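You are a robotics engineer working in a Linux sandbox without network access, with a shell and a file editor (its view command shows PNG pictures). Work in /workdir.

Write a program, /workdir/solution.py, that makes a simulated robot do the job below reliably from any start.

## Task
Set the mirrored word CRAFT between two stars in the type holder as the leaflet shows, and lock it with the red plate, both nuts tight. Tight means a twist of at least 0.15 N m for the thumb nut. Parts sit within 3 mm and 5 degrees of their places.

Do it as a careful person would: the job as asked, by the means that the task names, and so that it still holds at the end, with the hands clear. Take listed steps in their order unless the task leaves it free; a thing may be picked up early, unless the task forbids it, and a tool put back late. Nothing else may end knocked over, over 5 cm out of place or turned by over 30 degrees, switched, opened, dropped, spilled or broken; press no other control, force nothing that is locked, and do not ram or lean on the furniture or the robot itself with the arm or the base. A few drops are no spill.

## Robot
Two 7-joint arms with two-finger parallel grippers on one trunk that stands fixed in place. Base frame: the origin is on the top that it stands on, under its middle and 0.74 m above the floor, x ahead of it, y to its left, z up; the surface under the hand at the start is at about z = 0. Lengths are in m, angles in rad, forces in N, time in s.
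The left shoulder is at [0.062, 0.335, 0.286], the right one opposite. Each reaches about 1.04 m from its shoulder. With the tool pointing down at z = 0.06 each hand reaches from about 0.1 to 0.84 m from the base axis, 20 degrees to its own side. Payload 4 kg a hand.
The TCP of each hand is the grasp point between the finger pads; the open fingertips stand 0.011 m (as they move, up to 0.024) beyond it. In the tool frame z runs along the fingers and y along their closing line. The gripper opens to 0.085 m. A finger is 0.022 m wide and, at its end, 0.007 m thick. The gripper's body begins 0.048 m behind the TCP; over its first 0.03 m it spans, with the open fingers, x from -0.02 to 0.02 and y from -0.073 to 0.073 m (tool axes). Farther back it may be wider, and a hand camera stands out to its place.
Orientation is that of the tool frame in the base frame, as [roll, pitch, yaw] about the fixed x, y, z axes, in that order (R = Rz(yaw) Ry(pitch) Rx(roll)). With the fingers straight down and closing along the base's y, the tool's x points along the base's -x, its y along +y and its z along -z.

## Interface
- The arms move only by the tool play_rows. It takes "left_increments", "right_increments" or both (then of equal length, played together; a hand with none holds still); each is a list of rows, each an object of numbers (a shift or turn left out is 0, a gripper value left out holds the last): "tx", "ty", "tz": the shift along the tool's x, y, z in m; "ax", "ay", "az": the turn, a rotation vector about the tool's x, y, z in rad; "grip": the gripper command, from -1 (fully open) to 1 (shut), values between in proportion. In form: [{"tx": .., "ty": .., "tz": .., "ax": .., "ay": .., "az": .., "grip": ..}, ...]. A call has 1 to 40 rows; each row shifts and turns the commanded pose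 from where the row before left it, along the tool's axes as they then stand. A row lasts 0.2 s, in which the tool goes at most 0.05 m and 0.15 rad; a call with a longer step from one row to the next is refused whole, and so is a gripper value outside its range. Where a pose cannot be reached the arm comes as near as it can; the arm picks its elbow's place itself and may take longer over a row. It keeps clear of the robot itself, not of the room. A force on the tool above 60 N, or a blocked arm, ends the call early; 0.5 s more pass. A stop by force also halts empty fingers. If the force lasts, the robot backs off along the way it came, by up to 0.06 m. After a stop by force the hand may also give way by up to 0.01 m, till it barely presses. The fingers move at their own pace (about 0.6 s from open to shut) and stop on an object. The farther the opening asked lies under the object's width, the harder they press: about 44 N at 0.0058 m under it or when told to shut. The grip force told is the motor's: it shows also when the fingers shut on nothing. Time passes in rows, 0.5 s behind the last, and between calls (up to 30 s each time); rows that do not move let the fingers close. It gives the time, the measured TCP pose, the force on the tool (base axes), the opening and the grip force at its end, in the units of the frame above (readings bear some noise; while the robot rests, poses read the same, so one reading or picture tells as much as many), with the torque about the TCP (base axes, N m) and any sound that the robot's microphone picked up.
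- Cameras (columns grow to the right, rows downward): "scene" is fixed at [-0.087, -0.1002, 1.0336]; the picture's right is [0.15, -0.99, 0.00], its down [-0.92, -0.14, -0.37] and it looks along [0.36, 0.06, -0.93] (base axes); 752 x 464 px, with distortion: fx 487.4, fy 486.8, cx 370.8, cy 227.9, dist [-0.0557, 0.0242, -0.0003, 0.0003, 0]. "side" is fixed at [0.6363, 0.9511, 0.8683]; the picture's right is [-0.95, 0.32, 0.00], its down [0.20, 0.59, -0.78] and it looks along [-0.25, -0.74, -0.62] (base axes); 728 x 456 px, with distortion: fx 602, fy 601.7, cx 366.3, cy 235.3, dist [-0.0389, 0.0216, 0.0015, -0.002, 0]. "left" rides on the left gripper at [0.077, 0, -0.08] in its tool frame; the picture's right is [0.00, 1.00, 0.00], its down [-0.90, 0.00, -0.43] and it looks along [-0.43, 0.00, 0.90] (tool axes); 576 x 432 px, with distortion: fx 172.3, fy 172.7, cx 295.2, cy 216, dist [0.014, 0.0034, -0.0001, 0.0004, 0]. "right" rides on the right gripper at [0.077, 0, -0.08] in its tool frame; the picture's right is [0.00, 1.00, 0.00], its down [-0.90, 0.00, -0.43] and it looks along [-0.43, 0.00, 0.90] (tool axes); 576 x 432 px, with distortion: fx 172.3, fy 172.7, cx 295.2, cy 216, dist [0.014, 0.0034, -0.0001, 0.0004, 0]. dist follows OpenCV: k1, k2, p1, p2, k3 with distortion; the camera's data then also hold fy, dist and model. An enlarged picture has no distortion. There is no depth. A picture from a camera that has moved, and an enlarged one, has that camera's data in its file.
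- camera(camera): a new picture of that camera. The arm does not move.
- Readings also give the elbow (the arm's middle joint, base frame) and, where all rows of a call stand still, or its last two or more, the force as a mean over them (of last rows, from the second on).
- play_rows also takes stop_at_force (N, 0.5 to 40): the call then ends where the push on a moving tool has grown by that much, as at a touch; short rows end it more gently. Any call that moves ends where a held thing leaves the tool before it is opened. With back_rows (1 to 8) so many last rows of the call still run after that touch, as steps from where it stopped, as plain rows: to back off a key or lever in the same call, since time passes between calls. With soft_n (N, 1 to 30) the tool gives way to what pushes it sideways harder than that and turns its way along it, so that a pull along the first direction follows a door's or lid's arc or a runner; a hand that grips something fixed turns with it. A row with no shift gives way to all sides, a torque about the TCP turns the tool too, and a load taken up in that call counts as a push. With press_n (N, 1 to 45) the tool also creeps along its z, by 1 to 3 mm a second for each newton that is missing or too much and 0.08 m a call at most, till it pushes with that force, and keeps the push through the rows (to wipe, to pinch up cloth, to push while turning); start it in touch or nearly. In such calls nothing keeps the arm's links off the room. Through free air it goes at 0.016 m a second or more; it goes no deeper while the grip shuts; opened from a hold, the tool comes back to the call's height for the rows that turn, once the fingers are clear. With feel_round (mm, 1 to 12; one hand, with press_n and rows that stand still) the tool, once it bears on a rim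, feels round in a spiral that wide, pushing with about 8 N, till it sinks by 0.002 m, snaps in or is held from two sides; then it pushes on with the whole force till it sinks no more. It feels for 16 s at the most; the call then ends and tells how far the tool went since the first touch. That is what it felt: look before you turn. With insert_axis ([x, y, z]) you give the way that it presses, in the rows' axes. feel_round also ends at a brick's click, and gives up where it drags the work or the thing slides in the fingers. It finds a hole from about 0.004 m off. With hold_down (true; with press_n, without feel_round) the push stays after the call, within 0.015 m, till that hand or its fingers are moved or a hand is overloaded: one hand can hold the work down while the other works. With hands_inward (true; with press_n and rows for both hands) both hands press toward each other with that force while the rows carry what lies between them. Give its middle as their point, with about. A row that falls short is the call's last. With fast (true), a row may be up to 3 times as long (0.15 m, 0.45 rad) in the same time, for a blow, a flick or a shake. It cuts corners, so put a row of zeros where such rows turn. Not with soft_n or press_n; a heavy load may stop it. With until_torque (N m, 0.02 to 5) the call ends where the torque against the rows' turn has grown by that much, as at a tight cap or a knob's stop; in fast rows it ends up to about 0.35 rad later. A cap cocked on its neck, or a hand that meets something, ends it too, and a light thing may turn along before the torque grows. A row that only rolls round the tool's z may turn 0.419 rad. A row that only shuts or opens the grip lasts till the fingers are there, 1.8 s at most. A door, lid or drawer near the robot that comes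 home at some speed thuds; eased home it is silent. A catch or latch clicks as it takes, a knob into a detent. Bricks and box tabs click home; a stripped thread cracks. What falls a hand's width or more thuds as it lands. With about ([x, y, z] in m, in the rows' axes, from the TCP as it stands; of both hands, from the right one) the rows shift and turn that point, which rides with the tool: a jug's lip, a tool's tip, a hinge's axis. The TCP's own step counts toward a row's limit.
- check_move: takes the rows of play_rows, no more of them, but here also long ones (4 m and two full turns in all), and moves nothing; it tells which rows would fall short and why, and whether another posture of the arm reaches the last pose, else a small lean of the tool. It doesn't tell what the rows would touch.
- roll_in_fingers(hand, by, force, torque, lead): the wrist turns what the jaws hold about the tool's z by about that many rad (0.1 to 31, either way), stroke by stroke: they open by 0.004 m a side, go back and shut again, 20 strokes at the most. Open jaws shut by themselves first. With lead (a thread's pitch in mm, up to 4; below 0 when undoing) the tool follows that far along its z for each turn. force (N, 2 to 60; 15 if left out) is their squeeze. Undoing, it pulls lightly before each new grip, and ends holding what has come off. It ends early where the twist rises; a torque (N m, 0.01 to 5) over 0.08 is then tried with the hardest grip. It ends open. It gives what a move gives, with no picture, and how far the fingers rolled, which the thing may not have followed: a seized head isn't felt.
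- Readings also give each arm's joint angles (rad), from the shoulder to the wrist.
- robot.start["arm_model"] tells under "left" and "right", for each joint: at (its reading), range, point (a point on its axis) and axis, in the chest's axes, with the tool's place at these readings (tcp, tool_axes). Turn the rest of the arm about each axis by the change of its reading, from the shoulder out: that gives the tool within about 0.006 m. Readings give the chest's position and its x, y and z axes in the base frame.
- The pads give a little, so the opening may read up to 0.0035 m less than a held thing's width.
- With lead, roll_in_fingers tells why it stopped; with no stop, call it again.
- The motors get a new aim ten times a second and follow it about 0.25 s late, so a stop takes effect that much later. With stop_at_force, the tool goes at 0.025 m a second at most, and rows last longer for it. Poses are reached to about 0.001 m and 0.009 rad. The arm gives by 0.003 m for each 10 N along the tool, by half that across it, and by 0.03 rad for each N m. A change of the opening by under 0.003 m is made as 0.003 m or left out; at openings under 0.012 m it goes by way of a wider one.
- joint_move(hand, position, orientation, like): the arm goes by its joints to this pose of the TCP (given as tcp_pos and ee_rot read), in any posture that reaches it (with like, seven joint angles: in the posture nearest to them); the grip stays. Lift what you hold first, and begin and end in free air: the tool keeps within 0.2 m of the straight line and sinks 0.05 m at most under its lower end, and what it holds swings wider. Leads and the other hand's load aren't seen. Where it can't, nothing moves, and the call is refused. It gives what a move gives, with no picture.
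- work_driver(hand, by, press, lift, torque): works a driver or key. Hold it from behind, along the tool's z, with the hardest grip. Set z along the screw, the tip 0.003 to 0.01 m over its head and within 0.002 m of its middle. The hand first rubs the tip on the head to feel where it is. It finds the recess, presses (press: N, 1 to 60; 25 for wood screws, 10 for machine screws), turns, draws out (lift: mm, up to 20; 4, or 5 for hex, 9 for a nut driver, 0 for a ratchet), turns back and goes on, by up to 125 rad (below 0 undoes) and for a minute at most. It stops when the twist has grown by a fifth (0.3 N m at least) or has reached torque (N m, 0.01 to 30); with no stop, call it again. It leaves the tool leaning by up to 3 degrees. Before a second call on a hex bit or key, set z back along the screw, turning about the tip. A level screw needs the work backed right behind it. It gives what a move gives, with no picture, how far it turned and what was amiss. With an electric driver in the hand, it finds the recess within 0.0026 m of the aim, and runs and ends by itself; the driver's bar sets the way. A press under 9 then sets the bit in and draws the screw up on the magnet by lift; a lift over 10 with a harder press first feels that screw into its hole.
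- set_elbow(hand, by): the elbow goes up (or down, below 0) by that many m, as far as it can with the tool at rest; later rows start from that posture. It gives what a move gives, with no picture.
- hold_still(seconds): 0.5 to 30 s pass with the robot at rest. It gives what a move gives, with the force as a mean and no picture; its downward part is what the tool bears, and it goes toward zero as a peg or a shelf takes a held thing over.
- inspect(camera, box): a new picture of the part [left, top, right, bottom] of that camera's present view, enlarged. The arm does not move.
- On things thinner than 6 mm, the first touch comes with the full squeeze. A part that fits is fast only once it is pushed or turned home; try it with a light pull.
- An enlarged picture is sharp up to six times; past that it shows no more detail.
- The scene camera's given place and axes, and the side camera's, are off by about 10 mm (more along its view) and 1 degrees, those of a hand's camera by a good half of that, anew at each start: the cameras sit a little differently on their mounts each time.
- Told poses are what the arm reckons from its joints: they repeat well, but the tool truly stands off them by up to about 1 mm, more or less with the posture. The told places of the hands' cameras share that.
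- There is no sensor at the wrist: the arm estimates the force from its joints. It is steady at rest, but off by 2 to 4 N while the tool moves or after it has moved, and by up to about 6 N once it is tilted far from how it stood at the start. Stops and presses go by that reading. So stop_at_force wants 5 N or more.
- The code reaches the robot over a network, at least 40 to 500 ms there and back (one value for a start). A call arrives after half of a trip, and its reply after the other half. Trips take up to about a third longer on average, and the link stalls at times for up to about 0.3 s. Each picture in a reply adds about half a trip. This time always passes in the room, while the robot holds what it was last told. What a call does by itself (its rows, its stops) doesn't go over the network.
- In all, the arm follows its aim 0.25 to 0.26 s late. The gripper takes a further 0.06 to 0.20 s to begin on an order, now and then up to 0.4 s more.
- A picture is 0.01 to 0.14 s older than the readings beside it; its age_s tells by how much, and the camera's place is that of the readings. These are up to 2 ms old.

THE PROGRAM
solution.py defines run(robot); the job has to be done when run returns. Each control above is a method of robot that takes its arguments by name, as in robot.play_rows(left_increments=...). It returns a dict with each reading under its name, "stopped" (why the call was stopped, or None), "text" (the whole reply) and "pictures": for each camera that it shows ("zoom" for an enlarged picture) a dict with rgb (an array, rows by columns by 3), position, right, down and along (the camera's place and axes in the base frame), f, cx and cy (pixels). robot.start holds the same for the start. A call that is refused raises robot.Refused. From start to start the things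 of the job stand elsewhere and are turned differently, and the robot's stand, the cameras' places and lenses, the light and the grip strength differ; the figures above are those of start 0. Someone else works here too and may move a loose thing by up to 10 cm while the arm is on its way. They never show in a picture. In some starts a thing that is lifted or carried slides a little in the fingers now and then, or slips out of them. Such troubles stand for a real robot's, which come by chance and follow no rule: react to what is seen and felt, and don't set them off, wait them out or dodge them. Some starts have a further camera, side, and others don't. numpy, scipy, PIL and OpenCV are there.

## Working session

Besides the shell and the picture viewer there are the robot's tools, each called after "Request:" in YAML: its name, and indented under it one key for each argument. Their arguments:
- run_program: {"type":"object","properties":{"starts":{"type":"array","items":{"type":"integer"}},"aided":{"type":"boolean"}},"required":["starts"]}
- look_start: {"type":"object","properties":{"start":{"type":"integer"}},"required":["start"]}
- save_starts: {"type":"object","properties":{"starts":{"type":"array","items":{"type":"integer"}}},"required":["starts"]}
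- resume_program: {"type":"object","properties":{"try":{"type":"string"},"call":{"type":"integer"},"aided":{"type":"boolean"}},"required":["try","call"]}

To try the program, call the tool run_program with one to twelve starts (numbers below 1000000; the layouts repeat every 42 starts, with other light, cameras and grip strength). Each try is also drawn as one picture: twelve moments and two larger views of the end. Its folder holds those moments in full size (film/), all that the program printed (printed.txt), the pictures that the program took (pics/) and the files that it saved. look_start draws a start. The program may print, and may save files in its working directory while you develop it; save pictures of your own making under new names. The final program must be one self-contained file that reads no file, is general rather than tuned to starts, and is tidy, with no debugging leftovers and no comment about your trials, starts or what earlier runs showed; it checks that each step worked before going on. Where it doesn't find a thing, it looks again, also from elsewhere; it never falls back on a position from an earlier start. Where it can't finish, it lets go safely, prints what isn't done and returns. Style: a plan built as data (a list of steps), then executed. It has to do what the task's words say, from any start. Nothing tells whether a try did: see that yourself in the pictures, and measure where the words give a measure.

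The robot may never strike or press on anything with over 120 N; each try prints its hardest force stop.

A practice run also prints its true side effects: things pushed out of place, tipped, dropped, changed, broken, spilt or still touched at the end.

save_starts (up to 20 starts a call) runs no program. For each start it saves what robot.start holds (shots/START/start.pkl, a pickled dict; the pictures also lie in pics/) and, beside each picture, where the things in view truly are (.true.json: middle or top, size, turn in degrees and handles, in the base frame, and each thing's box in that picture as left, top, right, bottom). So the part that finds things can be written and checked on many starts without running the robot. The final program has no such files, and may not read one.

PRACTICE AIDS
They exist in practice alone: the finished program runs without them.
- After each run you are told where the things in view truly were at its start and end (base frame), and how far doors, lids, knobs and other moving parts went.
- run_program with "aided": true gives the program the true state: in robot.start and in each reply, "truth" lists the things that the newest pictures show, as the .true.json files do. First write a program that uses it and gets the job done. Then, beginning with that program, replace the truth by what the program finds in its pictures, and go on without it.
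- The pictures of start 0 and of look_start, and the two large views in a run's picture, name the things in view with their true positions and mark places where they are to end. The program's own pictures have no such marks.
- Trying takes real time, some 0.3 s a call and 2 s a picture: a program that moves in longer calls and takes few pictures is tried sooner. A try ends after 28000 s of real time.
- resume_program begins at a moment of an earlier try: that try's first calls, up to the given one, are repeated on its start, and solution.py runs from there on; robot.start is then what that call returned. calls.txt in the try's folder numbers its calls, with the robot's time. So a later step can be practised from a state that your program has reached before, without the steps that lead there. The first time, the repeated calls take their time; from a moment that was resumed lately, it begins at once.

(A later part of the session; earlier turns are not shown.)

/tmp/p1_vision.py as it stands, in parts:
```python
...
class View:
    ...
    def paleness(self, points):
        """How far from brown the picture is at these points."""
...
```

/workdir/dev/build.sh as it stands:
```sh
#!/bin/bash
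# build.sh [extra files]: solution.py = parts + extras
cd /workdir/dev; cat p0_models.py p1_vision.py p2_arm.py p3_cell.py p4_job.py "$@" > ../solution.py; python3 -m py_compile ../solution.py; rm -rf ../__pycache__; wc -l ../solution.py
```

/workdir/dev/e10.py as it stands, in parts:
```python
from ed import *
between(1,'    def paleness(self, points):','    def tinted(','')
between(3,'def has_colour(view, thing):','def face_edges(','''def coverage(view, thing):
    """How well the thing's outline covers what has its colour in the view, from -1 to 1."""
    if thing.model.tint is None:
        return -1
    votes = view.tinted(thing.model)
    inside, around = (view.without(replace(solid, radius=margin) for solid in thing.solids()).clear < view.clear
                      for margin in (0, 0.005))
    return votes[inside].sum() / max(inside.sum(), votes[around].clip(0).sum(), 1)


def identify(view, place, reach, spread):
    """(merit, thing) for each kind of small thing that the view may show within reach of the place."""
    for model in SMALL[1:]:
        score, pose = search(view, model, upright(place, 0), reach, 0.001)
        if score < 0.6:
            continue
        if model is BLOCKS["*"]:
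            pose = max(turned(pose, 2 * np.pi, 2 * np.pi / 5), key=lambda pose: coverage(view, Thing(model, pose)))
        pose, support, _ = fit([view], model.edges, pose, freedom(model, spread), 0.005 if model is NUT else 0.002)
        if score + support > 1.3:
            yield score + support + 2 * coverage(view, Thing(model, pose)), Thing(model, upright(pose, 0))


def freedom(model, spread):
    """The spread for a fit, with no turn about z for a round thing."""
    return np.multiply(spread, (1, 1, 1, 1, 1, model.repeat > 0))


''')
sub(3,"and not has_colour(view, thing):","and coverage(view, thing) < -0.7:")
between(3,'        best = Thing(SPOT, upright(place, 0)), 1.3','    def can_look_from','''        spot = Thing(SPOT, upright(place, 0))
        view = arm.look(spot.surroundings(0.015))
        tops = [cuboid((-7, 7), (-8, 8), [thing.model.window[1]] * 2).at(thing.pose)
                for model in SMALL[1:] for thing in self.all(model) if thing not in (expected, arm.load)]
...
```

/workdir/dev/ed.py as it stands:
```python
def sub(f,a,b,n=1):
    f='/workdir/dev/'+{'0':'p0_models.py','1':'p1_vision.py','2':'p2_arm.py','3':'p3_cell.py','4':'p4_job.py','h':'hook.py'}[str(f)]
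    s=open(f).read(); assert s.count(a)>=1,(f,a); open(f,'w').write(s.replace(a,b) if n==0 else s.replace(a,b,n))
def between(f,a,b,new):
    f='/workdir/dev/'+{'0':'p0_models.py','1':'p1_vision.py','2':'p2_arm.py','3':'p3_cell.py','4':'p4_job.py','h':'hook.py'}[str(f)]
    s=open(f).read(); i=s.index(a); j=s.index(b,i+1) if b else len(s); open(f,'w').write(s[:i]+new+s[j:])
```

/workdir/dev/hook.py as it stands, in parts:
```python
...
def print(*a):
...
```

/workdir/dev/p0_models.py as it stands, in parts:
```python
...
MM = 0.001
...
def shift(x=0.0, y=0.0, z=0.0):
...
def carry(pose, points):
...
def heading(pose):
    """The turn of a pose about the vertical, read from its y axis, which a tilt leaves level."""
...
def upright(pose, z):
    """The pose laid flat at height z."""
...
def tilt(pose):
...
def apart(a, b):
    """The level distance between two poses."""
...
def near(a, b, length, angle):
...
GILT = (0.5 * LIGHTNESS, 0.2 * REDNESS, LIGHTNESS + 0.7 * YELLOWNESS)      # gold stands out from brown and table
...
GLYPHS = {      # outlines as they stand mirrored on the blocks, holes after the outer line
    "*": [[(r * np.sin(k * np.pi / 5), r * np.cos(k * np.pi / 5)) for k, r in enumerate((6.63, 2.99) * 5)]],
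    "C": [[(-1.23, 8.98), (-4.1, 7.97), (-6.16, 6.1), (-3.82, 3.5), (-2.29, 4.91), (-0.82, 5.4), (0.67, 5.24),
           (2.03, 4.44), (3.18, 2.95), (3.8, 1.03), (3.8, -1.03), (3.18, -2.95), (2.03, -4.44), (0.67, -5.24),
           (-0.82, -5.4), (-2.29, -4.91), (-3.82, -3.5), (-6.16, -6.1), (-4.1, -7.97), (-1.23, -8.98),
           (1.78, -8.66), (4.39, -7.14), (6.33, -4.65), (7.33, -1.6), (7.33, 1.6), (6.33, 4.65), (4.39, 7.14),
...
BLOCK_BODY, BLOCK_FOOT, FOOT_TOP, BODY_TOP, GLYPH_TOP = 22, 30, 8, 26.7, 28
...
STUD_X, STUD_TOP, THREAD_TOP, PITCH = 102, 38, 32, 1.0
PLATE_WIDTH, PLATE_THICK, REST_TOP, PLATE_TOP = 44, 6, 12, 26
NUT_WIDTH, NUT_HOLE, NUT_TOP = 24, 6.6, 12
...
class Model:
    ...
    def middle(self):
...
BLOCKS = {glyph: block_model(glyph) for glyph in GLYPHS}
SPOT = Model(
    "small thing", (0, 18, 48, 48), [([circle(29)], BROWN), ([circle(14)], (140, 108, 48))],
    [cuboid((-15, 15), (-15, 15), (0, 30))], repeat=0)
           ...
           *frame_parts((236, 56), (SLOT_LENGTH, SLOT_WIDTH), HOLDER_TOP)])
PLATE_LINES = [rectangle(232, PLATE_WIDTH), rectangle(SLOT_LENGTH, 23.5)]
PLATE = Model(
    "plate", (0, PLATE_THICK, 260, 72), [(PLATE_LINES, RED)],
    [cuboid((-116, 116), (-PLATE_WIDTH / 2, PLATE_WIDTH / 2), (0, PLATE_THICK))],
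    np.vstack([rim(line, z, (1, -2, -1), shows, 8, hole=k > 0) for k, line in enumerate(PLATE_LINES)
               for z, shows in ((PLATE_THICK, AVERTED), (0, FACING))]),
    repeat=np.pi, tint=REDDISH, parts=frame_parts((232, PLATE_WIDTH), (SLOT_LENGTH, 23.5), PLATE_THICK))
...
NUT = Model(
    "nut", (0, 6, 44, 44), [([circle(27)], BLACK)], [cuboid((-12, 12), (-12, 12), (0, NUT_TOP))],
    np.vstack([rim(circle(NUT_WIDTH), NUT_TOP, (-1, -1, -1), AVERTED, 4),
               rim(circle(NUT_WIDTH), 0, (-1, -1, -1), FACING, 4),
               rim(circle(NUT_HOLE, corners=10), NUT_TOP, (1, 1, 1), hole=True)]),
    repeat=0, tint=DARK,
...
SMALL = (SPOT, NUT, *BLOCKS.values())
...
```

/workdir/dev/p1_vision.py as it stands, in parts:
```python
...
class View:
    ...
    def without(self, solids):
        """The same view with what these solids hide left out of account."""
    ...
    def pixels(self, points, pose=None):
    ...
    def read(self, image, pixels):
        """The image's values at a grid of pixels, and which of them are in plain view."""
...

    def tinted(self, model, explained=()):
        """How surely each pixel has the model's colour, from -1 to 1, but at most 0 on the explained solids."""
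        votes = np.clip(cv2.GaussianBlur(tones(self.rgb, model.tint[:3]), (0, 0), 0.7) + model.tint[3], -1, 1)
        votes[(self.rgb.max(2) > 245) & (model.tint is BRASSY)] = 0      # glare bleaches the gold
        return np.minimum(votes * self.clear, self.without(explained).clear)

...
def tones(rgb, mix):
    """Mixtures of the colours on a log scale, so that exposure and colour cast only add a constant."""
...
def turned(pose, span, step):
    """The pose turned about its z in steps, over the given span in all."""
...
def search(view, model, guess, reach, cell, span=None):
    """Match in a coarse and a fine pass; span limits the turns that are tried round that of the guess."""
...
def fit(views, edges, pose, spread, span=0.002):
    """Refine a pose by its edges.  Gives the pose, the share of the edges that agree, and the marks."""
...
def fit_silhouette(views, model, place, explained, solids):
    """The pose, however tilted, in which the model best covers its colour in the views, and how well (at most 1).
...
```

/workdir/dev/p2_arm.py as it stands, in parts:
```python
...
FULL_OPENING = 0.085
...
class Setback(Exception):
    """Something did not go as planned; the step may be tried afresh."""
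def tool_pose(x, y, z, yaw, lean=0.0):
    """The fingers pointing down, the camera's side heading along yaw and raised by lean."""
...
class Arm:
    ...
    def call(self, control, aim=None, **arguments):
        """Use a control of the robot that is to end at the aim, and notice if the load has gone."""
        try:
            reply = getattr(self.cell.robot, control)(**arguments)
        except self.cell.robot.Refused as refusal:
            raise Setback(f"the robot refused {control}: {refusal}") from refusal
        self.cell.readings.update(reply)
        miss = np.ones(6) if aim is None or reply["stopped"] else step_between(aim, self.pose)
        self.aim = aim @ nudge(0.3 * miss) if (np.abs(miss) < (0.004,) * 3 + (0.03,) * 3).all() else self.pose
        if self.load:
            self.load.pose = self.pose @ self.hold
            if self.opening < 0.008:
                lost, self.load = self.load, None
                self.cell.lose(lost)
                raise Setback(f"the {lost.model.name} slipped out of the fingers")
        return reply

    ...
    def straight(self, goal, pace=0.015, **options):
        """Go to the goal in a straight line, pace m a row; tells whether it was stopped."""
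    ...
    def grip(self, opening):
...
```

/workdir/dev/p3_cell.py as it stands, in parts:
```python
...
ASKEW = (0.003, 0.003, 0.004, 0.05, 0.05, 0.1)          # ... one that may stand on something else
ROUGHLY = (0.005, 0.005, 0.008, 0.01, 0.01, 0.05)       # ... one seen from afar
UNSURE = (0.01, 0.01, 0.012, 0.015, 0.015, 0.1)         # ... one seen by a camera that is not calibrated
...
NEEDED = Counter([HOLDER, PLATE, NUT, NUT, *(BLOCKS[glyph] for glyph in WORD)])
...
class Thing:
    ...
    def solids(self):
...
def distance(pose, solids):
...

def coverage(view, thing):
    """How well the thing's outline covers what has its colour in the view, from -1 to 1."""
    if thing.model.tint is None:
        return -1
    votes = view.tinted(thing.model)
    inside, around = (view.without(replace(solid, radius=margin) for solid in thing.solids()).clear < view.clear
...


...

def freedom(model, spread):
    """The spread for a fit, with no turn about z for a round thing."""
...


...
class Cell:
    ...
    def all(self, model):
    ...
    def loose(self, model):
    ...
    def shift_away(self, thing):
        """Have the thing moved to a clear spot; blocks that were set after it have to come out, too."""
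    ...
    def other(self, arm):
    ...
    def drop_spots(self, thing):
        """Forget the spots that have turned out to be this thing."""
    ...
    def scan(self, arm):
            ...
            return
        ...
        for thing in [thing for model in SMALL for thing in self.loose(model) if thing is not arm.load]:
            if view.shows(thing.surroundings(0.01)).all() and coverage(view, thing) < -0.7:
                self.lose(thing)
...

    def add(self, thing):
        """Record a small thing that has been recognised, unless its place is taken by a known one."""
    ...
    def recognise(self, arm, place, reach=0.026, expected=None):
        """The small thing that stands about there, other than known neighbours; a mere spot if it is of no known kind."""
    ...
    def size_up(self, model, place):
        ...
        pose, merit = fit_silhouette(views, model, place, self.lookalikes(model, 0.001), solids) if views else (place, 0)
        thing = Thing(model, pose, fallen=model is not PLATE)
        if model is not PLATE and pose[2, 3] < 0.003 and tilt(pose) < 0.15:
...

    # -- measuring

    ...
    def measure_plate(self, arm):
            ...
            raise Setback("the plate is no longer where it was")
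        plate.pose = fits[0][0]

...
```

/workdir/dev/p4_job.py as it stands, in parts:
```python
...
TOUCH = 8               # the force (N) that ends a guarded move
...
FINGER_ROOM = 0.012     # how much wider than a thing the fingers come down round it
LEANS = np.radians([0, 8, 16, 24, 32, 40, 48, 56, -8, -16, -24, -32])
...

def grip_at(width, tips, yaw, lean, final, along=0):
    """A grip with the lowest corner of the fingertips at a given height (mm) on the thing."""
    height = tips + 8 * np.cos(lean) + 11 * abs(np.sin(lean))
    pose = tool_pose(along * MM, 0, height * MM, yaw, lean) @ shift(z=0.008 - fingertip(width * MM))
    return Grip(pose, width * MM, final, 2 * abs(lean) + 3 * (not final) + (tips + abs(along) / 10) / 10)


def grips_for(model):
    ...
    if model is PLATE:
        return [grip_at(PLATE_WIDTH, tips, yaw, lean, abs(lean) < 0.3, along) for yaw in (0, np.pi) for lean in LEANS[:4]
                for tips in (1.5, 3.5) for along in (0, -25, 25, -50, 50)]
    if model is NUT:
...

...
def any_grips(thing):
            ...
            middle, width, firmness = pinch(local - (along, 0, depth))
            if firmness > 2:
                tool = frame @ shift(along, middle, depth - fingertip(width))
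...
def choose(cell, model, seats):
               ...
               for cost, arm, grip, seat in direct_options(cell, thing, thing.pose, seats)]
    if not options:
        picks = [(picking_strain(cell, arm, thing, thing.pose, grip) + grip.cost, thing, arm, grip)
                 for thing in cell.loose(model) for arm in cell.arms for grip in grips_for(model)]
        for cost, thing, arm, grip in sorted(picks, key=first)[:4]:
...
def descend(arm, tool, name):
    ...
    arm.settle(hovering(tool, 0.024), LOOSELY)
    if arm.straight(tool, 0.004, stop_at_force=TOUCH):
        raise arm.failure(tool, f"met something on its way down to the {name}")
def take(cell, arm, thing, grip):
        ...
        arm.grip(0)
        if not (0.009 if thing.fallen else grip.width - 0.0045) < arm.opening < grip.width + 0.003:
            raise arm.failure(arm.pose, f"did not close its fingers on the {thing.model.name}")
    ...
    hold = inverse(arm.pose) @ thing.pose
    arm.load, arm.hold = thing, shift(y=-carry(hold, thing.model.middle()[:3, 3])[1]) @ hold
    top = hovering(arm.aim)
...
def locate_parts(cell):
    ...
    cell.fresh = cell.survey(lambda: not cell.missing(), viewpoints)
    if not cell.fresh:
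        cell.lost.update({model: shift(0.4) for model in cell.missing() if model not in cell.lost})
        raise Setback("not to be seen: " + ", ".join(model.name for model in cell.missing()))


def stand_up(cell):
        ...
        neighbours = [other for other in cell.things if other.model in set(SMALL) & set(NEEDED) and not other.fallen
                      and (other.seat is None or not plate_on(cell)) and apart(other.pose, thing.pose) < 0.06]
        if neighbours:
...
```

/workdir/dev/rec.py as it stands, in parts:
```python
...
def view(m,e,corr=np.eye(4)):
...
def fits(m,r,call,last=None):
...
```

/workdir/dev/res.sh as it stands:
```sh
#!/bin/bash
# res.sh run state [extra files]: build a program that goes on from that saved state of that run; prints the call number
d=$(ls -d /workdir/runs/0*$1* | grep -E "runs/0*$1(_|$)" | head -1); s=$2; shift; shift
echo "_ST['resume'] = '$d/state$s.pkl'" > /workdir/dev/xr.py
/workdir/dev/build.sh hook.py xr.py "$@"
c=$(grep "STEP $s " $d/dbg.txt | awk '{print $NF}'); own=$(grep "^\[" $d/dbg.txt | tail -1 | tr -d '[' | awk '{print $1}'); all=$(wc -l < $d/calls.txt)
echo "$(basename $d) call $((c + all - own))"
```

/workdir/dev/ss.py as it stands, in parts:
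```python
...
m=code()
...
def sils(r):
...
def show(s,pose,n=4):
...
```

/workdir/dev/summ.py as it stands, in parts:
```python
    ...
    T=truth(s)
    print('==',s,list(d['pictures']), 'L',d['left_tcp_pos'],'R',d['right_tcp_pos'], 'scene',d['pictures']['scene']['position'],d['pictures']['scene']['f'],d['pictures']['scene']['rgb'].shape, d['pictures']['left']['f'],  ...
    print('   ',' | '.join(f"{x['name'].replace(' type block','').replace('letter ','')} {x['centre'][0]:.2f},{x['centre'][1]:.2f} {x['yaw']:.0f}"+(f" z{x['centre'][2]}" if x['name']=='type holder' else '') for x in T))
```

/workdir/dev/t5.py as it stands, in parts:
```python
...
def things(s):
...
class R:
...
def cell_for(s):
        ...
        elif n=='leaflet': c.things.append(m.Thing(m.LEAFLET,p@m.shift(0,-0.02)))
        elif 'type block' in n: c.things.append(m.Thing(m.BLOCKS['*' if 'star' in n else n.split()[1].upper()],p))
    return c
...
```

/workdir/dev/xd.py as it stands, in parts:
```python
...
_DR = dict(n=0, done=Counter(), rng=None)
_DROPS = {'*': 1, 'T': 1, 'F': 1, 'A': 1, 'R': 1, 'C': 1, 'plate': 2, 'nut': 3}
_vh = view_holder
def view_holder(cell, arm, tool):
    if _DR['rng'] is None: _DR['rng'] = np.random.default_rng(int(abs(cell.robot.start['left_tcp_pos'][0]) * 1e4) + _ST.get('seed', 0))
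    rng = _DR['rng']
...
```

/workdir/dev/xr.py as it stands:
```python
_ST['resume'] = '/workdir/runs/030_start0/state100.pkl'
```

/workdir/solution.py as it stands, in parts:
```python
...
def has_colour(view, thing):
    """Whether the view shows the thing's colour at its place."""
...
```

```bash
cd /workdir/dev; cat > e11.py <<'EOF'
from ed import *
sub(1,'    def tinted(','''    def paleness(self, points):
        """How far from brown the picture is at these points."""
        red, _, blue = self.read(self.rgb, self.pixels(points)[None])[0][0].T
        return np.mean(blue / (red + 1))

    def tinted(''')
between(3,'def coverage(view, thing):','def freedom(','''def has_colour(view, thing):
    """Whether the view shows the thing's colour at its place."""
    inside = view.without(thing.solids()).clear < view.clear
    return thing.model.tint is not None and (view.tinted(thing.model)[inside] > 0).mean() > 0.15


def gold_overlap(view, model, pose):
    """How far the gold on and round a block's face coincides with its glyph (at most 1)."""
    x, y = np.meshgrid(np.arange(-14, 14.1, 0.5), np.arange(-11, 11.1, 0.5))
    face = carry(pose, np.dstack([x, y, np.full_like(x, GLYPH_TOP)]) * MM)
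    tone, seen = view.read(tones(view.rgb, GILT[2]), view.pixels(face))
    lines = [np.int32(np.round(np.add(line, (14, 11)) * 2)) for line in GLYPHS[model.name]]
    glyph = cv2.fillPoly(np.zeros(x.shape, np.uint8), lines, 1) > 0
    gold = tone > np.median(tone[glyph]) - 0.25
    return (gold & glyph & seen).sum() / max(((gold | glyph) & seen).sum(), 1)


def identify(view, place, reach, spread):
    """(merit, thing) for each kind of small thing that the view may show within reach of the place."""
    for model in SMALL[1:]:
        score, pose = search(view, model, upright(place, 0), reach, 0.001)
        if score < 0.6:
            continue
        if model is BLOCKS["*"]:
            corners = np.vstack([replace(solid, radius=-0.0015).corners() for solid in model.solids])
            pose = min(turned(pose, 2 * np.pi, 2 * np.pi / 5), key=lambda pose: view.paleness(carry(pose, corners)))
        pose, support, _ = fit([view], model.edges, pose, freedom(model, spread), 0.005 if model is NUT else 0.002)
        if score + support > 1.3:
            overlap = 0.8 if model is NUT else gold_overlap(view, model, pose)
            yield score + support + 3 * overlap, Thing(model, upright(pose, 0))


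''')
sub(3,"and coverage(view, thing) < -0.7:","and not has_colour(view, thing):")
sub(4,'''    if not cell.fresh:
        cell.lost.update(''','''    if not cell.fresh:
        cell.things = [thing for thing in cell.things if thing.model not in SMALL or thing.seat is not None
                       or len(cell.all(thing.model)) <= NEEDED[thing.model]]        # one too many may be misread
        cell.lost.update(''')
EOF
python3 e11.py; cat > t19.py <<'EOF'
from ss import *
from dataclasses import replace
ims=[]
for r,k in [a.split(':') for a in sys.argv[1:]]:
    s=sils(r)[int(k)]; V=s['views'](); p,q=m.fit_silhouette(V,s['model'],s['place'],s['ex'],s['so'])
    T=[t for t in s['truth'] if t['name']=='keeper plate'][0]; print(T['centre'],T['yaw'],T['tilt'])
    print('sil',q,m.carry(p,(0,0,.003))*1e3,np.degrees(m.tilt(p)))
    for span in (0.008,0.004):
        p,sup,_=m.fit(V,m.PLATE.edges,p,(0.005,0.005,0.008,0.2,0.05,0.05),span)
        print('fit',sup,m.carry(p,(0,0,.003))*1e3,np.degrees(m.tilt(p)),np.degrees(m.heading(p)))
    ims.append(show(s,p))
cv2.imwrite('/workdir/v/a.png',np.vstack(ims))
EOF
python3 t19.py 32_start0:8 32_start1:7
```

```text
[0.281, -0.027, 0.003] 8.0 0
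sil 0.8842060565948486 [280.86 -26.03   5.48] 2.2520864980244886
fit 0.8504065040650407 [280.53 -26.57   2.14] 0.5876511123667268 -172.0970816678029
fit 0.8471544715447155 [280.61 -26.57   2.08] 0.7584705814539467 -172.10649095025192
[0.279, 0.173, 0.003] -87.0 0
sil 0.7950640274064572 [278.96 174.3    9.54] 13.443693587814233
fit 0.9432387312186978 [279.09 172.96   2.28] 0.5248561523991467 92.56032455769757
fit 0.9398998330550918 [279.1  172.97   2.29] 0.6699930247406968 92.56342872913804
```

```bash
cd /workdir/dev; cat > e12.py <<'EOF'
from ed import *
sub(0,"PLATE_WIDTH, PLATE_THICK, REST_TOP, PLATE_TOP = 44, 6, 12, 26","PLATE_WIDTH, PLATE_THICK, WINDOW_WIDTH, REST_TOP, PLATE_TOP = 44, 6, 23.5, 12, 26")
sub(0,"SLOT_LENGTH, 23.5)","SLOT_LENGTH, WINDOW_WIDTH)",0)
sub(2,'''            if self.opening < 0.008:''','''            if self.opening < 0.003 or "left the tool" in (reply["stopped"] or ""):''')
between(3,'        thing = Thing(model, pose, fallen=model is not PLATE)','    # -- measuring','''        thing = Thing(model, pose, fallen=True)
        if model is PLATE and merit > 0.55:
            pose = fit(views, PLATE.edges, pose, TUMBLED, 0.008)[0]
            thing = Thing(PLATE, settled(pose), fallen=tilt(pose) > 0.35)
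        elif model is not PLATE and pose[2, 3] < 0.003 and tilt(pose) < 0.15:
            standing = self.recognise(arm, pose, 0.008)
            thing = thing if standing.model is SPOT else standing
        if merit > 0.55 or not thing.fallen:
            self.drop_spots(thing)
            self.things.append(thing)

''')
sub(3,"ROUGHLY = (","TUMBLED = (0.005, 0.005, 0.008, 0.2, 0.05, 0.05)        # ... one that has been dropped\nROUGHLY = (")
sub(3,"plate.pose = fits[0][0]","plate.pose = settled(fits[0][0])")
sub(3,'def freedom(','''def settled(pose):
    """The pose, laid flat on the table if it is all but that."""
    return upright(pose, 0) if pose[2, 3] < 0.003 and tilt(pose) < 0.08 else pose


def freedom(''')
sub(4,'''        return [grip_at(PLATE_WIDTH, tips, yaw, lean, abs(lean) < 0.3, along) for yaw in (0, np.pi) for lean in LEANS[:4]
                for tips in (1.5, 3.5) for along in (0, -25, 25, -50, 50)]''','''        rail = (PLATE_WIDTH - WINDOW_WIDTH) / 2
        return [grip_at(PLATE_WIDTH - 2 * abs(aside), tips, yaw, lean, lean < 0.3 and not aside, along, aside)
                for yaw in (0, np.pi) for lean in LEANS[:4] for tips in (1.5, 3.5) for along in (0, -25, 25, -50, 50)
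                for aside in (0, (PLATE_WIDTH - rail) / 2, (rail - PLATE_WIDTH) / 2)]''')
sub(4,"def grip_at(width, tips, yaw, lean, final, along=0):","def grip_at(width, tips, yaw, lean, final, along=0, aside=0):")
sub(4,"tool_pose(along * MM, 0, height * MM, yaw, lean)","tool_pose(along * MM, aside * MM, height * MM, yaw, lean)")
sub(4,"if firmness > 2:","if firmness > 2 and width + FINGER_ROOM < FULL_OPENING:")
sub(4,"if not (0.009 if thing.fallen","if not (0.003 if thing.fallen")
sub(4,"shift(y=-carry(hold, thing.model.middle()[:3, 3])[1]) @ hold","shift(y=-(hold @ grip.pose)[1, 3]) @ hold")
sub(4,"if arm.straight(tool, 0.004, stop_at_force=TOUCH):","if arm.straight(tool, 0.004, stop_at_force=TOUCH) and not near(arm.pose, tool, 0.002, 0.03):")
sub(4,"apart(other.pose, thing.pose) < 0.06]","distance(other.pose, thing.solids()) < 0.05]")
sub(4,'''    if not options:
        raise Setback(f"no way is found''','''    if not options:
        cell.shift_away(cell.loose(model)[0])
        raise Setback(f"no way is found''')
EOF
python3 e12.py; grep -h "left the tool" ../runs/029_*/dbg.txt | cut -c1-250 | head -5; python3 t6.py | tail -10
```

```text
[153  56 246.3] STOP stopped in row 4 (right hand): the held thing left the tool; the commanded pose is now the measured one
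[203  69 261.6] STOP stopped in row 5 (right hand): the held thing left the tool; the commanded pose is now the measured one
[181  62 259.4] STOP stopped in row 12 (right hand): the held thing left the tool; the commanded pose is now the measured one
[173  58 247.6] STOP stopped in row 6 (right hand): the held thing left the tool; the commanded pose is now the measured one
[318  94 427.7] STOP stopped in row 22 (left hand): the held thing left the tool; the commanded pose is now the measured one
-0.2064851485799312 right [ 0.55  1.1   0.03  2.56  0.98 -0.  ] 0.024 lim 4 -0.009 solid 1 [0.   0.01]
-0.34195116147077564 right [ 0.61  1.32  0.03  2.87  0.98 -0.  ] 0.024 lim 4 -0.021 solid 1 [0.01 0.01]
-0.3429894939327394 right [ 0.58  1.33  0.03  2.86  0.84 -0.  ] 0.024 lim 4 -0.021 solid 1 [0. 0.]
-0.3793063209694259 right [ 0.53  1.54  0.03  0.03 -0.56 -0.  ] 0.024 lim 5 0.106 solid 0 [-0.    0.01]
-0.39674559751780725 right [ 0.52  1.37  0.03 -0.32 -0.56 -0.  ] 0.024 lim 5 0.123 solid 1 [-0. -0.]
-0.4504223505699586 right [ 0.53  1.13  0.03  2.54  0.84 -0.  ] 0.024 lim 4 -0.007 solid 1 [-0.01  0.  ]
-0.4577075395905814 left [ 0.42 -0.81  0.03 -2.33  0.98 -0.  ] 0.024 lim 4 -0.024 solid 1 [-0.   -0.01]
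-0.4577075395905814 right [ 0.46  0.9   0.03  2.25  0.98 -0.  ] 0.024 lim 4 -0.014 solid 1 [-0.   -0.01]
-0.477535228532377 right [ 0.55  1.35  0.03  2.84  0.7  -0.  ] 0.024 lim 4 -0.02 solid 1 [-0.01  0.  ]
-0.48951272738788565 right [ 0.5   1.17  0.03  2.5   0.7  -0.  ] 0.024 lim 4 -0.005 solid 1 [-0.01 -0.  ]
```

Request:
save_starts:
  starts: [62,104,146,58,100,142]

```text
shots/62: start.pkl, pics/000_scene.true.json, pics/000_right.true.json, pics/000_left.true.json, pics/000_side.true.json
shots/104: start.pkl, pics/000_scene.true.json, pics/000_right.true.json, pics/000_left.true.json, pics/000_side.true.json
shots/146: start.pkl, pics/000_scene.true.json, pics/000_right.true.json, pics/000_left.true.json, pics/000_side.true.json
shots/58: start.pkl, pics/000_scene.true.json, pics/000_right.true.json, pics/000_left.true.json, pics/000_side.true.json
shots/100: start.pkl, pics/000_scene.true.json, pics/000_right.true.json, pics/000_left.true.json, pics/000_side.true.json
shots/142: start.pkl, pics/000_scene.true.json, pics/000_right.true.json, pics/000_left.true.json, pics/000_side.true.json
```

```bash
cd /workdir/dev; cat > t20.py <<'EOF'
from t5 import *
for s in map(int,sys.argv[1:]):
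    print(s,' '.join('%s(%d %d|%d)'%(t['name'].replace(' type block','').replace('letter ',''),t['centre'][0]*1e3,t['centre'][1]*1e3,t['yaw']) for t in sorted(things(s),key=lambda t:(t['name'],t['centre'][0]))))
    st=R(s).start; print('   chest',st.get('chest position'),st['left_tcp_pos'],st['right_tcp_pos'])
EOF
python3 t20.py 20 62 104 146 16 58 100 142; python3 - <<'EOF'
import cv2,numpy as np,os
ims=[]
for s in (20,16):
    r=[cv2.resize(cv2.imread(f'/workdir/shots/{s}/pics/000_{c}.png'),(752,464)) if os.path.exists(f'/workdir/shots/{s}/pics/000_{c}.png') else np.zeros((464,752,3),np.uint8) for c in ('scene','side')]
    ims.append(np.hstack(r))
cv2.imwrite('/workdir/v/a.png',np.vstack(ims))
EOF
```

```text
20 keeper plate(409 -96|-75) leaflet(613 239|-79) a(437 271|121) c(439 124|-65) f(128 126|-78) k(270 310|-93) l(340 370|-87) r(421 177|58) t(395 470|88) plate rest(409 -96|-75) star(139 7|123) star(364 258|34) thumb nut(76 27|-20) thumb nut(222 -32|-96) type holder(289 86|-89)
   chest [0.0, -0.0, 0.2858] [0.5466, 0.5288, 0.2396] [0.3751, 0.0166, 0.286]
62 keeper plate(409 -96|-75) leaflet(613 238|-79) a(437 271|121) c(439 123|-65) f(128 126|-78) k(270 310|-93) l(340 370|-87) r(421 177|58) t(396 470|88) plate rest(409 -96|-75) star(139 7|123) star(364 258|34) thumb nut(76 27|-20) thumb nut(222 -33|-96) type holder(289 85|-89)
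   chest [-0.0001, 0.0003, 0.2856] [0.4867, 0.3955, 0.293] [0.376, 0.0016, 0.328]
104 keeper plate(409 -96|-75) leaflet(613 238|-79) a(437 271|121) c(439 123|-65) f(128 126|-78) k(270 310|-93) l(340 370|-87) r(421 177|58) t(396 470|88) plate rest(409 -96|-75) star(139 7|123) star(364 258|34) thumb nut(76 27|-20) thumb nut(222 -33|-96) type holder(289 85|-89)
   chest [0.0, 0.0001, 0.2859] [0.4645, 0.3828, 0.2484] [0.375, -0.0293, 0.3371]
146 keeper plate(409 -96|-75) leaflet(613 238|-79) a(437 271|121) c(439 123|-65) f(128 126|-78) k(270 310|-93) l(340 370|-87) r(421 177|58) t(396 470|88) plate rest(409 -96|-75) star(139 7|123) star(364 258|34) thumb nut(76 27|-20) thumb nut(222 -33|-96) type holder(289 85|-89)
   chest [0.0, 0.0001, 0.2857] [0.4599, 0.4912, 0.3023] [0.376, 0.0031, 0.2704]
16 keeper plate(740 142|4) leaflet(601 342|4) a(419 107|34) c(316 -146|-153) f(369 175|-166) k(390 20|-3) l(330 90|3) r(444 -15|-173) t(321 35|-75) plate rest(740 142|4) star(539 -44|75) star(545 -127|86) thumb nut(608 -85|97) thumb nut(925 -5|-14) type holder(697 33|6)
   chest [0.0001, 0.0, 0.2857] [0.4943, 0.2258, 0.2542] [0.4393, -0.1362, 0.2803]
58 keeper plate(740 142|4) leaflet(601 342|4) a(419 107|34) c(316 -146|-153) f(369 175|-166) k(390 20|-3) l(330 90|3) r(444 -15|-173) t(321 35|-75) plate rest(740 142|4) star(539 -44|75) star(545 -127|86) thumb nut(608 -85|97) thumb nut(925 -5|-14) type holder(697 33|6)
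   chest [0.0002, 0.0, 0.2856] [0.4292, 0.165, 0.2584] [0.4427, -0.1255, 0.3341]
100 keeper plate(740 142|4) leaflet(601 342|4) a(419 107|34) c(316 -146|-153) f(369 175|-166) k(390 20|-3) l(330 90|3) r(444 -15|-173) t(321 35|-75) plate rest(740 142|4) star(539 -44|75) star(545 -127|86) thumb nut(608 -85|97) thumb nut(925 -5|-14) type holder(697 33|6)
   chest [0.0001, -0.0, 0.2857] [0.465, 0.2819, 0.3469] [0.521, -0.1552, 0.2401]
142 keeper plate(740 142|4) leaflet(601 342|4) a(419 107|34) c(316 -146|-153) f(369 175|-166) k(390 20|-3) l(330 90|3) r(444 -15|-173) t(321 35|-75) plate rest(740 142|4) star(539 -44|75) star(545 -127|86) thumb nut(608 -85|97) thumb nut(925 -5|-14) type holder(697 33|6)
   chest [0.0001, -0.0001, 0.2859] [0.4094, 0.2081, 0.2773] [0.5052, -0.2014, 0.2685]
```

View /workdir/v/a.png

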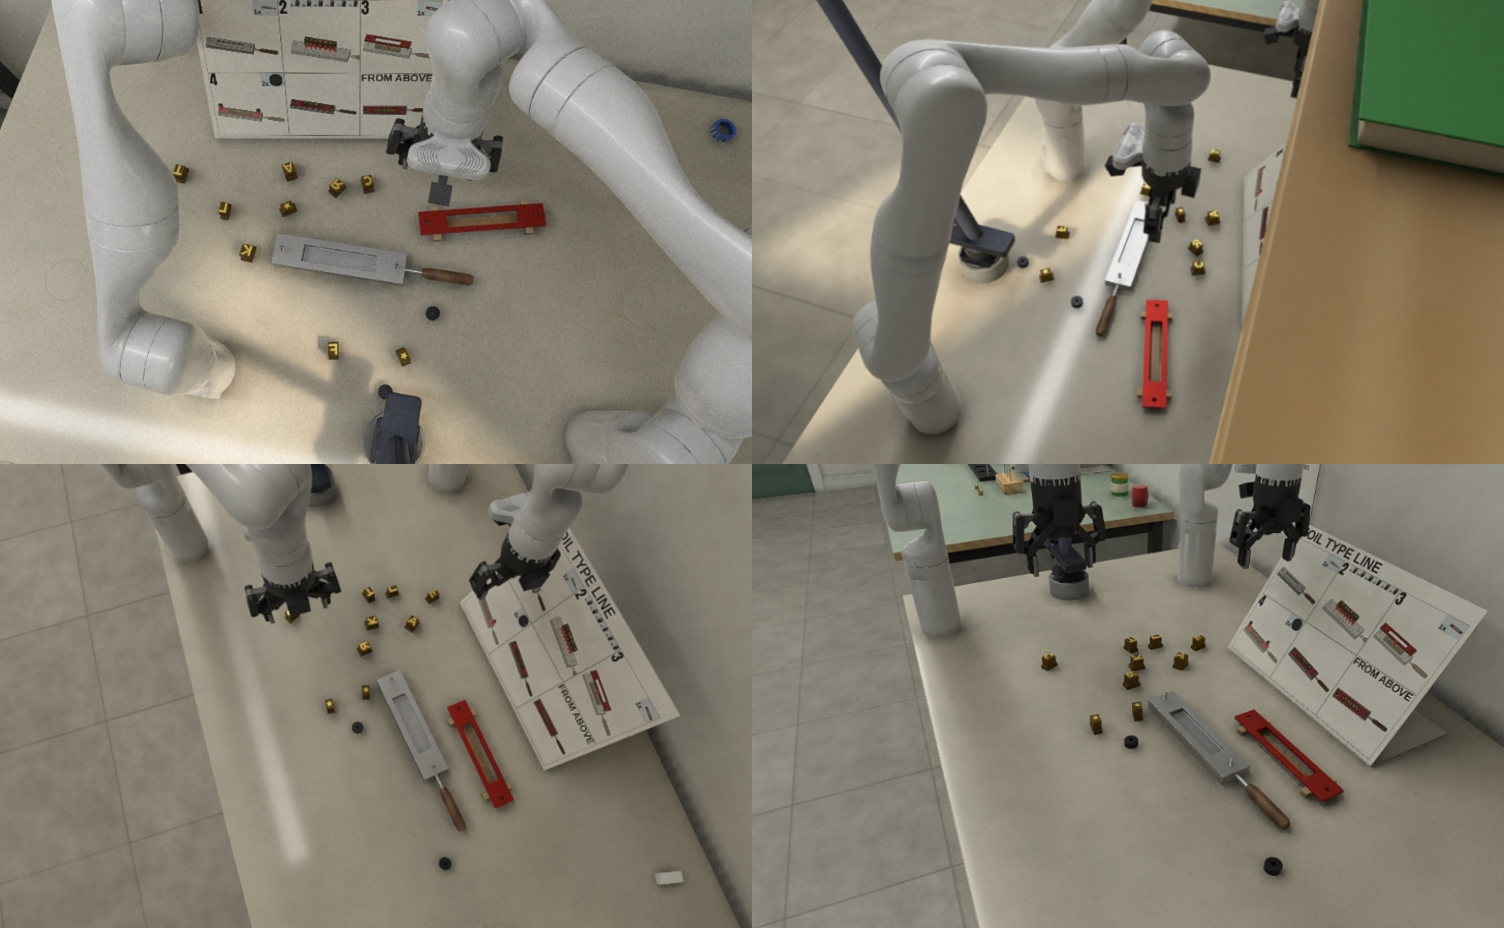

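```bash
cd /workdir/dev; grep -A2 "DROP plate" ../runs/032_start0/dbg.txt | grep STEP;  grep -A2 "DROP plate" ../runs/032_start1/dbg.txt | grep STEP; sed -i "s/'plate': 2, 'nut': 3/'plate': 3, 'nut': 4/" xd.py; ./res.sh 32_start0 107 xd.py
```

```text
[695 171 1089.2] STEP 107 at call 695
[739 172 1135.4] STEP 106 at call 739
2151 ../solution.py
032_start0 call 695
```

Request:
resume_program:
  try: "032_start0"
  call: 695
  aided: true

```text
start 0: the program ran to its end; ended at 2213 s after 564 calls; force stops 0; side effects: none; picture: runs/034_start0/film.png
truly, at the start (base frame, m): type holder middle [0.239, -0.086, 0.019], turned -173.0 degrees; star type block middle [0.339, 0.111, 0.014], turned 58.0 degrees; letter t type block middle [0.279, 0.048, 0.014], turned -157.0 degrees; letter f type block middle [0.327, 0.289, 0.014], turned 39.0 degrees; letter a type block middle [0.336, 0.032, 0.014], turned 11.0 degrees; letter r type block middle [0.364, 0.36, 0.014], turned 128.0 degrees; letter c type block middle [0.17, 0.001, 0.014], turned -129.0 degrees; star type block middle [0.206, 0.171, 0.014], turned -134.0 degrees; keeper plate middle [0.342, -0.312, 0.015], turned -107.0 degrees; thumb nut middle [0.15, -0.177, 0.006], turned -32.0 degrees; thumb nut middle [0.195, -0.255, 0.006], turned -55.0 degrees; leaflet middle [0.592, 0.034, 0.133], turned -88.0 degrees; plate rest middle [0.342, -0.312, 0.006], turned -107.0 degrees; letter l type block middle [0.34, 0.22, 0.014], turned -87.0 degrees; eraser middle [0.67, -0.55, 0.006], turned -104.0 degrees; letter k type block middle [0.27, 0.16, 0.014], turned -93.0 degrees
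truly, at the end (base frame, m): type holder middle [0.239, -0.086, 0.019], turned -173.0 degrees; star type block middle [0.271, -0.21, 0.014], turned 0.0 degrees; letter t type block middle [0.42, 0.18, 0.014], turned -45.0 degrees; letter f type block middle [0.27, 0.029, 0.014], turned -45.0 degrees; letter a type block middle [0.422, 0.089, 0.014], turned 180.0 degrees; letter r type block middle [0.421, -0.18, 0.014], turned 180.0 degrees; letter c type block middle [0.361, 0.03, 0.014], turned -1.0 degrees; star type block middle [0.48, -0.24, 0.014], turned -136.0 degrees; keeper plate middle [0.253, -0.131, 0.013], turned 7.0 degrees; thumb nut middle [0.181, -0.001, 0.006], turned 103.0 degrees; thumb nut middle [0.195, -0.255, 0.006], turned -55.0 degrees; plate rest middle [0.342, -0.312, 0.006], turned -107.0 degrees; eraser middle [0.67, -0.55, 0.006], turned -104.0 degrees; letter l type block middle [0.34, 0.22, 0.014], turned -87.0 degrees
Done: find the parts
Setback in 'lay the plate on': the left arm did not close its fingers on the plate
Done: find the parts
Setback in 'lay the plate on': the left arm did not close its fingers on the plate
Done: find the parts
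Setback in 'lay the plate on': practice drop of plate
Done: find the parts
Setback in 'stand up what has fallen': the right arm did not close its fingers on the plate
Done: find the parts
Setback in 'stand up what has fallen': the right arm did not close its fingers on the plate
Done: find the parts
Setback in 'stand up what has fallen': the right arm did not close its fingers on the plate
Done: find the parts
Setback in 'stand up what has fallen': the left arm did not close its fingers on the plate
Done: find the parts
Setback in 'stand up what has fallen': the left arm did not close its fingers on the plate
Done: find the parts
Done: stand up what has fallen
Done: stand up what has fallen
Done: stand up what has fallen
Done: stand up what has fallen
Done: stand up what has fallen
Done: stand up what has fallen
Done: stand up what has fallen
Done: stand up what has fallen
Done: stand up what has fallen
Done: stand up what has fallen
Done: stand up what has fallen
Done: stand up what has fallen
Done: stand up what has fallen
Done: stand up what has fallen
Done: stand up what has fallen
Done: stand up what has fallen
Setback in 'stand up what has fallen': the fingers cannot get at the fallen plate
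Done: find the parts
Done: take the hands away
Not done: stand up what has fallen; set block 1, *; set block 2, T; set block 3, F; set block 4, A; set block 5, R; set block 6, C; set block 7, *; lay the plate on; put a nut on the stud at the free end; put a nut on the stud at the handle
real time 1078, sim 2213, calls 564, pictures 124
```

```bash
cd /workdir/dev; grep -E "SIL|truth|DROP|TAKE|STOP|grip 0.0|Setback|choose|measure_plate" ../runs/034_start0/dbg.txt | cut -c1-150 | head -70; python3 tr.py 34 | head -30; python3 ss.py 34 0 3 4 8
```

```text
[ 26   8 1116.3] SIL plate 7 views merit 0.38 centre [286.26 -27.29  41.91] tilt 20 up [-0.34  0.02  0.94] (3.0s)
[ 26   8 1116.3]    truth keeper plate [281. -27.   3.] tilt 0 yaw 8.0
[ 53  17 1155.5] SIL plate 7 views merit 0.93 centre [279.78 -27.1    3.43] tilt 1 up [ 0.01 -0.    1.  ] (2.8s)
[ 53  17 1155.5]    truth keeper plate [281. -27.   3.] tilt 0 yaw 8.0
[ 56  18 1163.6] choose plate (281.0 -26.5 0.0|-172.0) left final False q [ 0.4  -1.    0.03 -2.    0.   -0.  ] goal (300.0 30.0 0.0|-0.0) (4.8s)
[ 62  21 1178.9] TAKE plate left w 10 q [ 0.4  -1.    0.03 -2.    0.   -0.  ] cost 3.4 strain 0.2 residual 0
[ 69  21 1188.8] grip 0.0 -> 0.0 
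[ 69  21 1188.8] >> Setback in 'lay the plate on': the left arm did not close its fingers on the plate
[ 95  29 1216.8] SIL plate 7 views merit 0.46 centre [280.57 -23.02  26.31] tilt 14 up [-0.2   0.13  0.97] (2.8s)
[ 95  29 1216.8]    truth keeper plate [281. -23.   3.] tilt 0 yaw 8.0
[122  38 1254.7] SIL plate 7 views merit 0.34 centre [278.63 -21.93  37.57] tilt 34 up [-0.21  0.51  0.83] (3.0s)
[122  38 1254.7]    truth keeper plate [281. -23.   3.] tilt 0 yaw 8.0
[162  49 1332.5] SIL plate 6 views merit 0.74 centre [279.97 -22.42  11.67] tilt 6 up [ 0.06 -0.09  0.99] (2.4s)
[162  49 1332.5]    truth keeper plate [281. -23.   3.] tilt 0 yaw 8.0
[165  50 1340.8] choose plate (280.6 -22.7 0.0|-171.7) left final False q [ 0.4  -0.99  0.03  1.14  0.   -0.  ] goal (300.0 30.0 0.0|-0.0) (6.0s)
[173  53 1359.1] TAKE plate left w 10 q [ 0.4  -1.    0.03  1.14  0.   -0.  ] cost 3.4 strain 0.3 residual 0
[178  53 1367.2] grip 0.0 -> 0.0 
[178  53 1367.2] >> Setback in 'lay the plate on': the left arm did not close its fingers on the plate
[204  61 1393.2] SIL plate 7 views merit 0.82 centre [284.38 -26.55   7.1 ] tilt 9 up [-0.02 -0.15  0.99] (2.8s)
[204  61 1393.2]    truth keeper plate [282. -28.   3.] tilt 0 yaw 7.0
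[207  62 1400.1] choose plate (281.3 -27.5 0.0|7.3) right final False q [ 0.39  0.97  0.03 -0.84  0.   -0.  ] goal (270.0 30.0 0.0|-0.0) 
[215  65 1415.7] TAKE plate right w 10 q [ 0.39  0.97  0.03 -0.84  0.   -0.  ] cost 3.4 strain 0.4 residual 0
[218  65 1421.9] grip 0.0 -> 9.9 
[226  65 1435.0] choose plate (270.1 30.2 0.0|-0.1) right final True q [ 0.43  0.99  0.03 -0.99  0.   -0.  ] goal (0.0 0.0 20.0|180.0) 
[232  68 1438.2] TAKE plate right w 44 q [ 0.43  0.99  0.03 -0.99  0.   -0.  ] cost 0.6 strain 0.0 residual 0
[235  68 1444.2] grip 0.0 -> 44.0 
[241  68 1452.0] grip 0.0 -> 0.0 
[241  68 1452.0] DROP plate at [55.14 38.04 83.41|74.3 -62.5 -3073.9]
[241  68 1452.0] >> Setback in 'lay the plate on': practice drop of plate
[259  74 1480.6] SIL plate 5 views merit 0.61 centre [ 256.84 -129.66   34.64] tilt 32 up [ 0.   -0.52  0.85] (2.4s)
[259  74 1480.6]    truth keeper plate [ 253. -131.   13.] tilt 29 yaw 7.0
[265  75 1497.3] TAKE plate right w 12 q [ 0.38  0.57  0.06 -0.43 -0.42 -0.  ] cost 2.6 strain 0.0 residual 32
[268  75 1501.7] grip 0.0 -> 0.0 
[268  75 1501.7] >> Setback in 'stand up what has fallen': the right arm did not close its fingers on the plate
[288  81 1533.2] SIL plate 5 views merit 0.64 centre [ 254.33 -130.68   29.31] tilt 30 up [-0.01 -0.5   0.86] (2.5s)
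[288  81 1533.2]    truth keeper plate [ 253. -131.   13.] tilt 29 yaw 7.0
[294  82 1550.1] TAKE plate right w 12 q [ 0.32  0.65  0.06 -0.52 -0.14 -0.  ] cost 2.5 strain 0.1 residual 32
[297  82 1554.6] grip 0.0 -> 0.0 
[297  82 1554.6] >> Setback in 'stand up what has fallen': the right arm did not close its fingers on the plate
[317  88 1585.9] SIL plate 5 views merit 0.56 centre [ 259.64 -130.1    35.7 ] tilt 32 up [ 0.07 -0.52  0.85] (2.7s)
[317  88 1585.9]    truth keeper plate [ 253. -131.   13.] tilt 29 yaw 7.0
[323  89 1604.8] TAKE plate right w 12 q [ 0.4   0.53  0.06 -0.4  -0.42 -0.  ] cost 2.6 strain 0.0 residual 33
[326  89 1609.3] grip 0.0 -> 0.0 
[326  89 1609.3] >> Setback in 'stand up what has fallen': the right arm did not close its fingers on the plate
[346  95 1640.6] SIL plate 5 views merit 0.63 centre [ 260.26 -128.94   33.05] tilt 38 up [-0.01  0.61  0.79] (2.7s)
[346  95 1640.6]    truth keeper plate [ 253. -131.   13.] tilt 29 yaw 7.0
[354  96 1667.9] TAKE plate left w 12 q [ 0.51 -1.2   0.06  1.33 -0.   -0.  ] cost 2.5 strain 0.0 residual 32
[357  96 1672.3] grip 0.0 -> 0.0 
[357  96 1672.3] >> Setback in 'stand up what has fallen': the left arm did not close its fingers on the plate
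[383 104 1698.0] SIL plate 7 views merit 0.63 centre [ 251.93 -130.48   31.05] tilt 35 up [ 0.   -0.58  0.82] (3.3s)
[383 104 1698.0]    truth keeper plate [ 253. -131.   13.] tilt 29 yaw 7.0
[390 106 1712.1] TAKE plate left w 12 q [ 0.51 -1.16  0.06 -1.85  0.   -0.  ] cost 2.5 strain 0.0 residual 40
[393 106 1716.4] grip 0.0 -> 0.0 
[393 106 1716.4] >> Setback in 'stand up what has fallen': the left arm did not close its fingers on the plate
[419 114 1743.4] SIL plate 7 views merit 0.93 centre [ 251.63 -130.38   13.42] tilt 31 up [0.   0.51 0.86] (3.4s)
[419 114 1743.4]    truth keeper plate [ 253. -131.   13.] tilt 29 yaw 7.0
[425 115 1784.4] TAKE * left w 22 q [ 0.45 -1.17  0.05  1.31  0.   -0.  ] cost 1.3 strain 0.6 residual 0
[428 115 1789.0] grip 0.0 -> 22.0 
[439 115 1837.4] TAKE C left w 22 q [ 0.46 -1.13  0.05 -1.87  0.   -0.  ] cost 1.3 strain 0.6 residual 0
[442 115 1841.5] grip 0.0 -> 22.0 
[453 115 1891.9] TAKE R left w 22 q [ 0.46 -1.09  0.06  1.22  0.   -0.  ] cost 1.5 strain 0.3 residual 0
[457 115 1897.2] grip 0.0 -> 22.0 
[468 115 1943.8] TAKE A left w 22 q [ 0.47 -1.05  0.06  1.18  0.   -0.  ] cost 1.5 strain 0.0 residual 0
[471 115 1948.8] grip 0.0 -> 22.0 
[482 115 1996.6] TAKE F left w 22 q [ 0.48 -1.01  0.05 -1.99  0.   -0.  ] cost 1.3 strain 0.6 residual 0
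[485 115 2001.2] grip 0.0 -> 22.0 
[496 115 2049.9] TAKE T left w 22 q [ 0.49 -0.98  0.05 -2.03  0.   -0.  ] cost 1.3 strain 0.6 residual 0
[499 115 2054.1] grip 0.0 -> 22.0 
[510 115 2097.7] TAKE nut left w 23 q [ 0.52 -1.4   0.03 -0.17  0.   -0.  ] cost 1.3 strain 0.5 residual 0
[513 115 2102.6] grip 0.0 -> 24.8 
69 -> 70 keeper plate [281. -27.   3.] 8.0 0 -> [281. -23.   3.] 8.0 0
178 -> 179 keeper plate [281. -23.   3.] 8.0 0 -> [282. -28.   3.] 7.0 0
218 -> 219 keeper plate [282. -28.   3.] 7.0 0 -> [282. -27.  17.] 7.0 0
219 -> 220 keeper plate [282. -27.  17.] 7.0 0 -> [281. -28.  53.] 7.0 0
221 -> 222 keeper plate [281. -27.  54.] 7.0 0 -> [270.  30.  52.] 0.0 0
222 -> 223 keeper plate [270.  30.  52.] 0.0 0 -> [270.  30.  10.] 0.0 0
223 -> 224 keeper plate [270.  30.  10.] 0.0 0 -> [270.  30.   3.] 0.0 0
235 -> 236 keeper plate [270.  30.   3.] 0.0 0 -> [270.  30.  17.] 0.0 0
236 -> 237 keeper plate [270.  30.  17.] 0.0 0 -> [270.  30.  53.] 0.0 0
238 -> 239 keeper plate [270.  30.  53.] 0.0 0 -> [ 249. -123.   87.] 11.0 4
239 -> 240 keeper plate [ 249. -123.   87.] 11.0 4 -> [ 253. -131.   13.] 7.0 29
442 -> 443 letter c type block [262. -83.  26.] -173.0 0 -> [262. -83.  39.] -173.0 0
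443 -> 444 letter c type block [262. -83.  39.] -173.0 0 -> [262. -83.  76.] -173.0 0
445 -> 446 letter c type block [262. -83.  75.] -173.0 0 -> [361.  30.  62.] -1.0 0
446 -> 447 letter c type block [361.  30.  62.] -1.0 0 -> [361.  31.  21.] -1.0 0
447 -> 448 letter c type block [361.  31.  21.] -1.0 0 -> [361.  30.  14.] -1.0 0
457 -> 458 letter r type block [282. -81.  26.] -173.0 0 -> [282. -81.  40.] -173.0 0
458 -> 459 letter r type block [282. -81.  40.] -173.0 0 -> [282. -81.  76.] -173.0 0
460 -> 461 letter r type block [282. -81.  76.] -173.0 0 -> [ 422. -180.   63.] 180.0 0
461 -> 462 letter r type block [ 422. -180.   63.] 180.0 0 -> [ 421. -180.   22.] 180.0 0
462 -> 463 letter r type block [ 421. -180.   22.] 180.0 0 -> [ 421. -180.   14.] 180.0 0
471 -> 472 letter a type block [303. -78.  26.] -172.0 1 -> [302. -78.  40.] -172.0 1
472 -> 473 letter a type block [302. -78.  40.] -172.0 1 -> [302. -78.  76.] -172.0 1
474 -> 475 letter a type block [303. -78.  76.] -172.0 1 -> [421.  90.  64.] 180.0 0
475 -> 476 letter a type block [421.  90.  64.] 180.0 0 -> [421.  90.  22.] 180.0 0
476 -> 477 letter a type block [421.  90.  22.] 180.0 0 -> [422.  90.  14.] 180.0 0
485 -> 486 letter f type block [322. -75.  26.] -173.0 0 -> [322. -75.  39.] -173.0 0
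486 -> 487 letter f type block [322. -75.  39.] -173.0 0 -> [322. -75.  76.] -173.0 0
488 -> 489 letter f type block [322. -75.  75.] -173.0 0 -> [270.  30.  63.] -45.0 0
489 -> 490 letter f type block [270.  30.  63.] -45.0 0 -> [270.  30.  21.] -45.0 0
```

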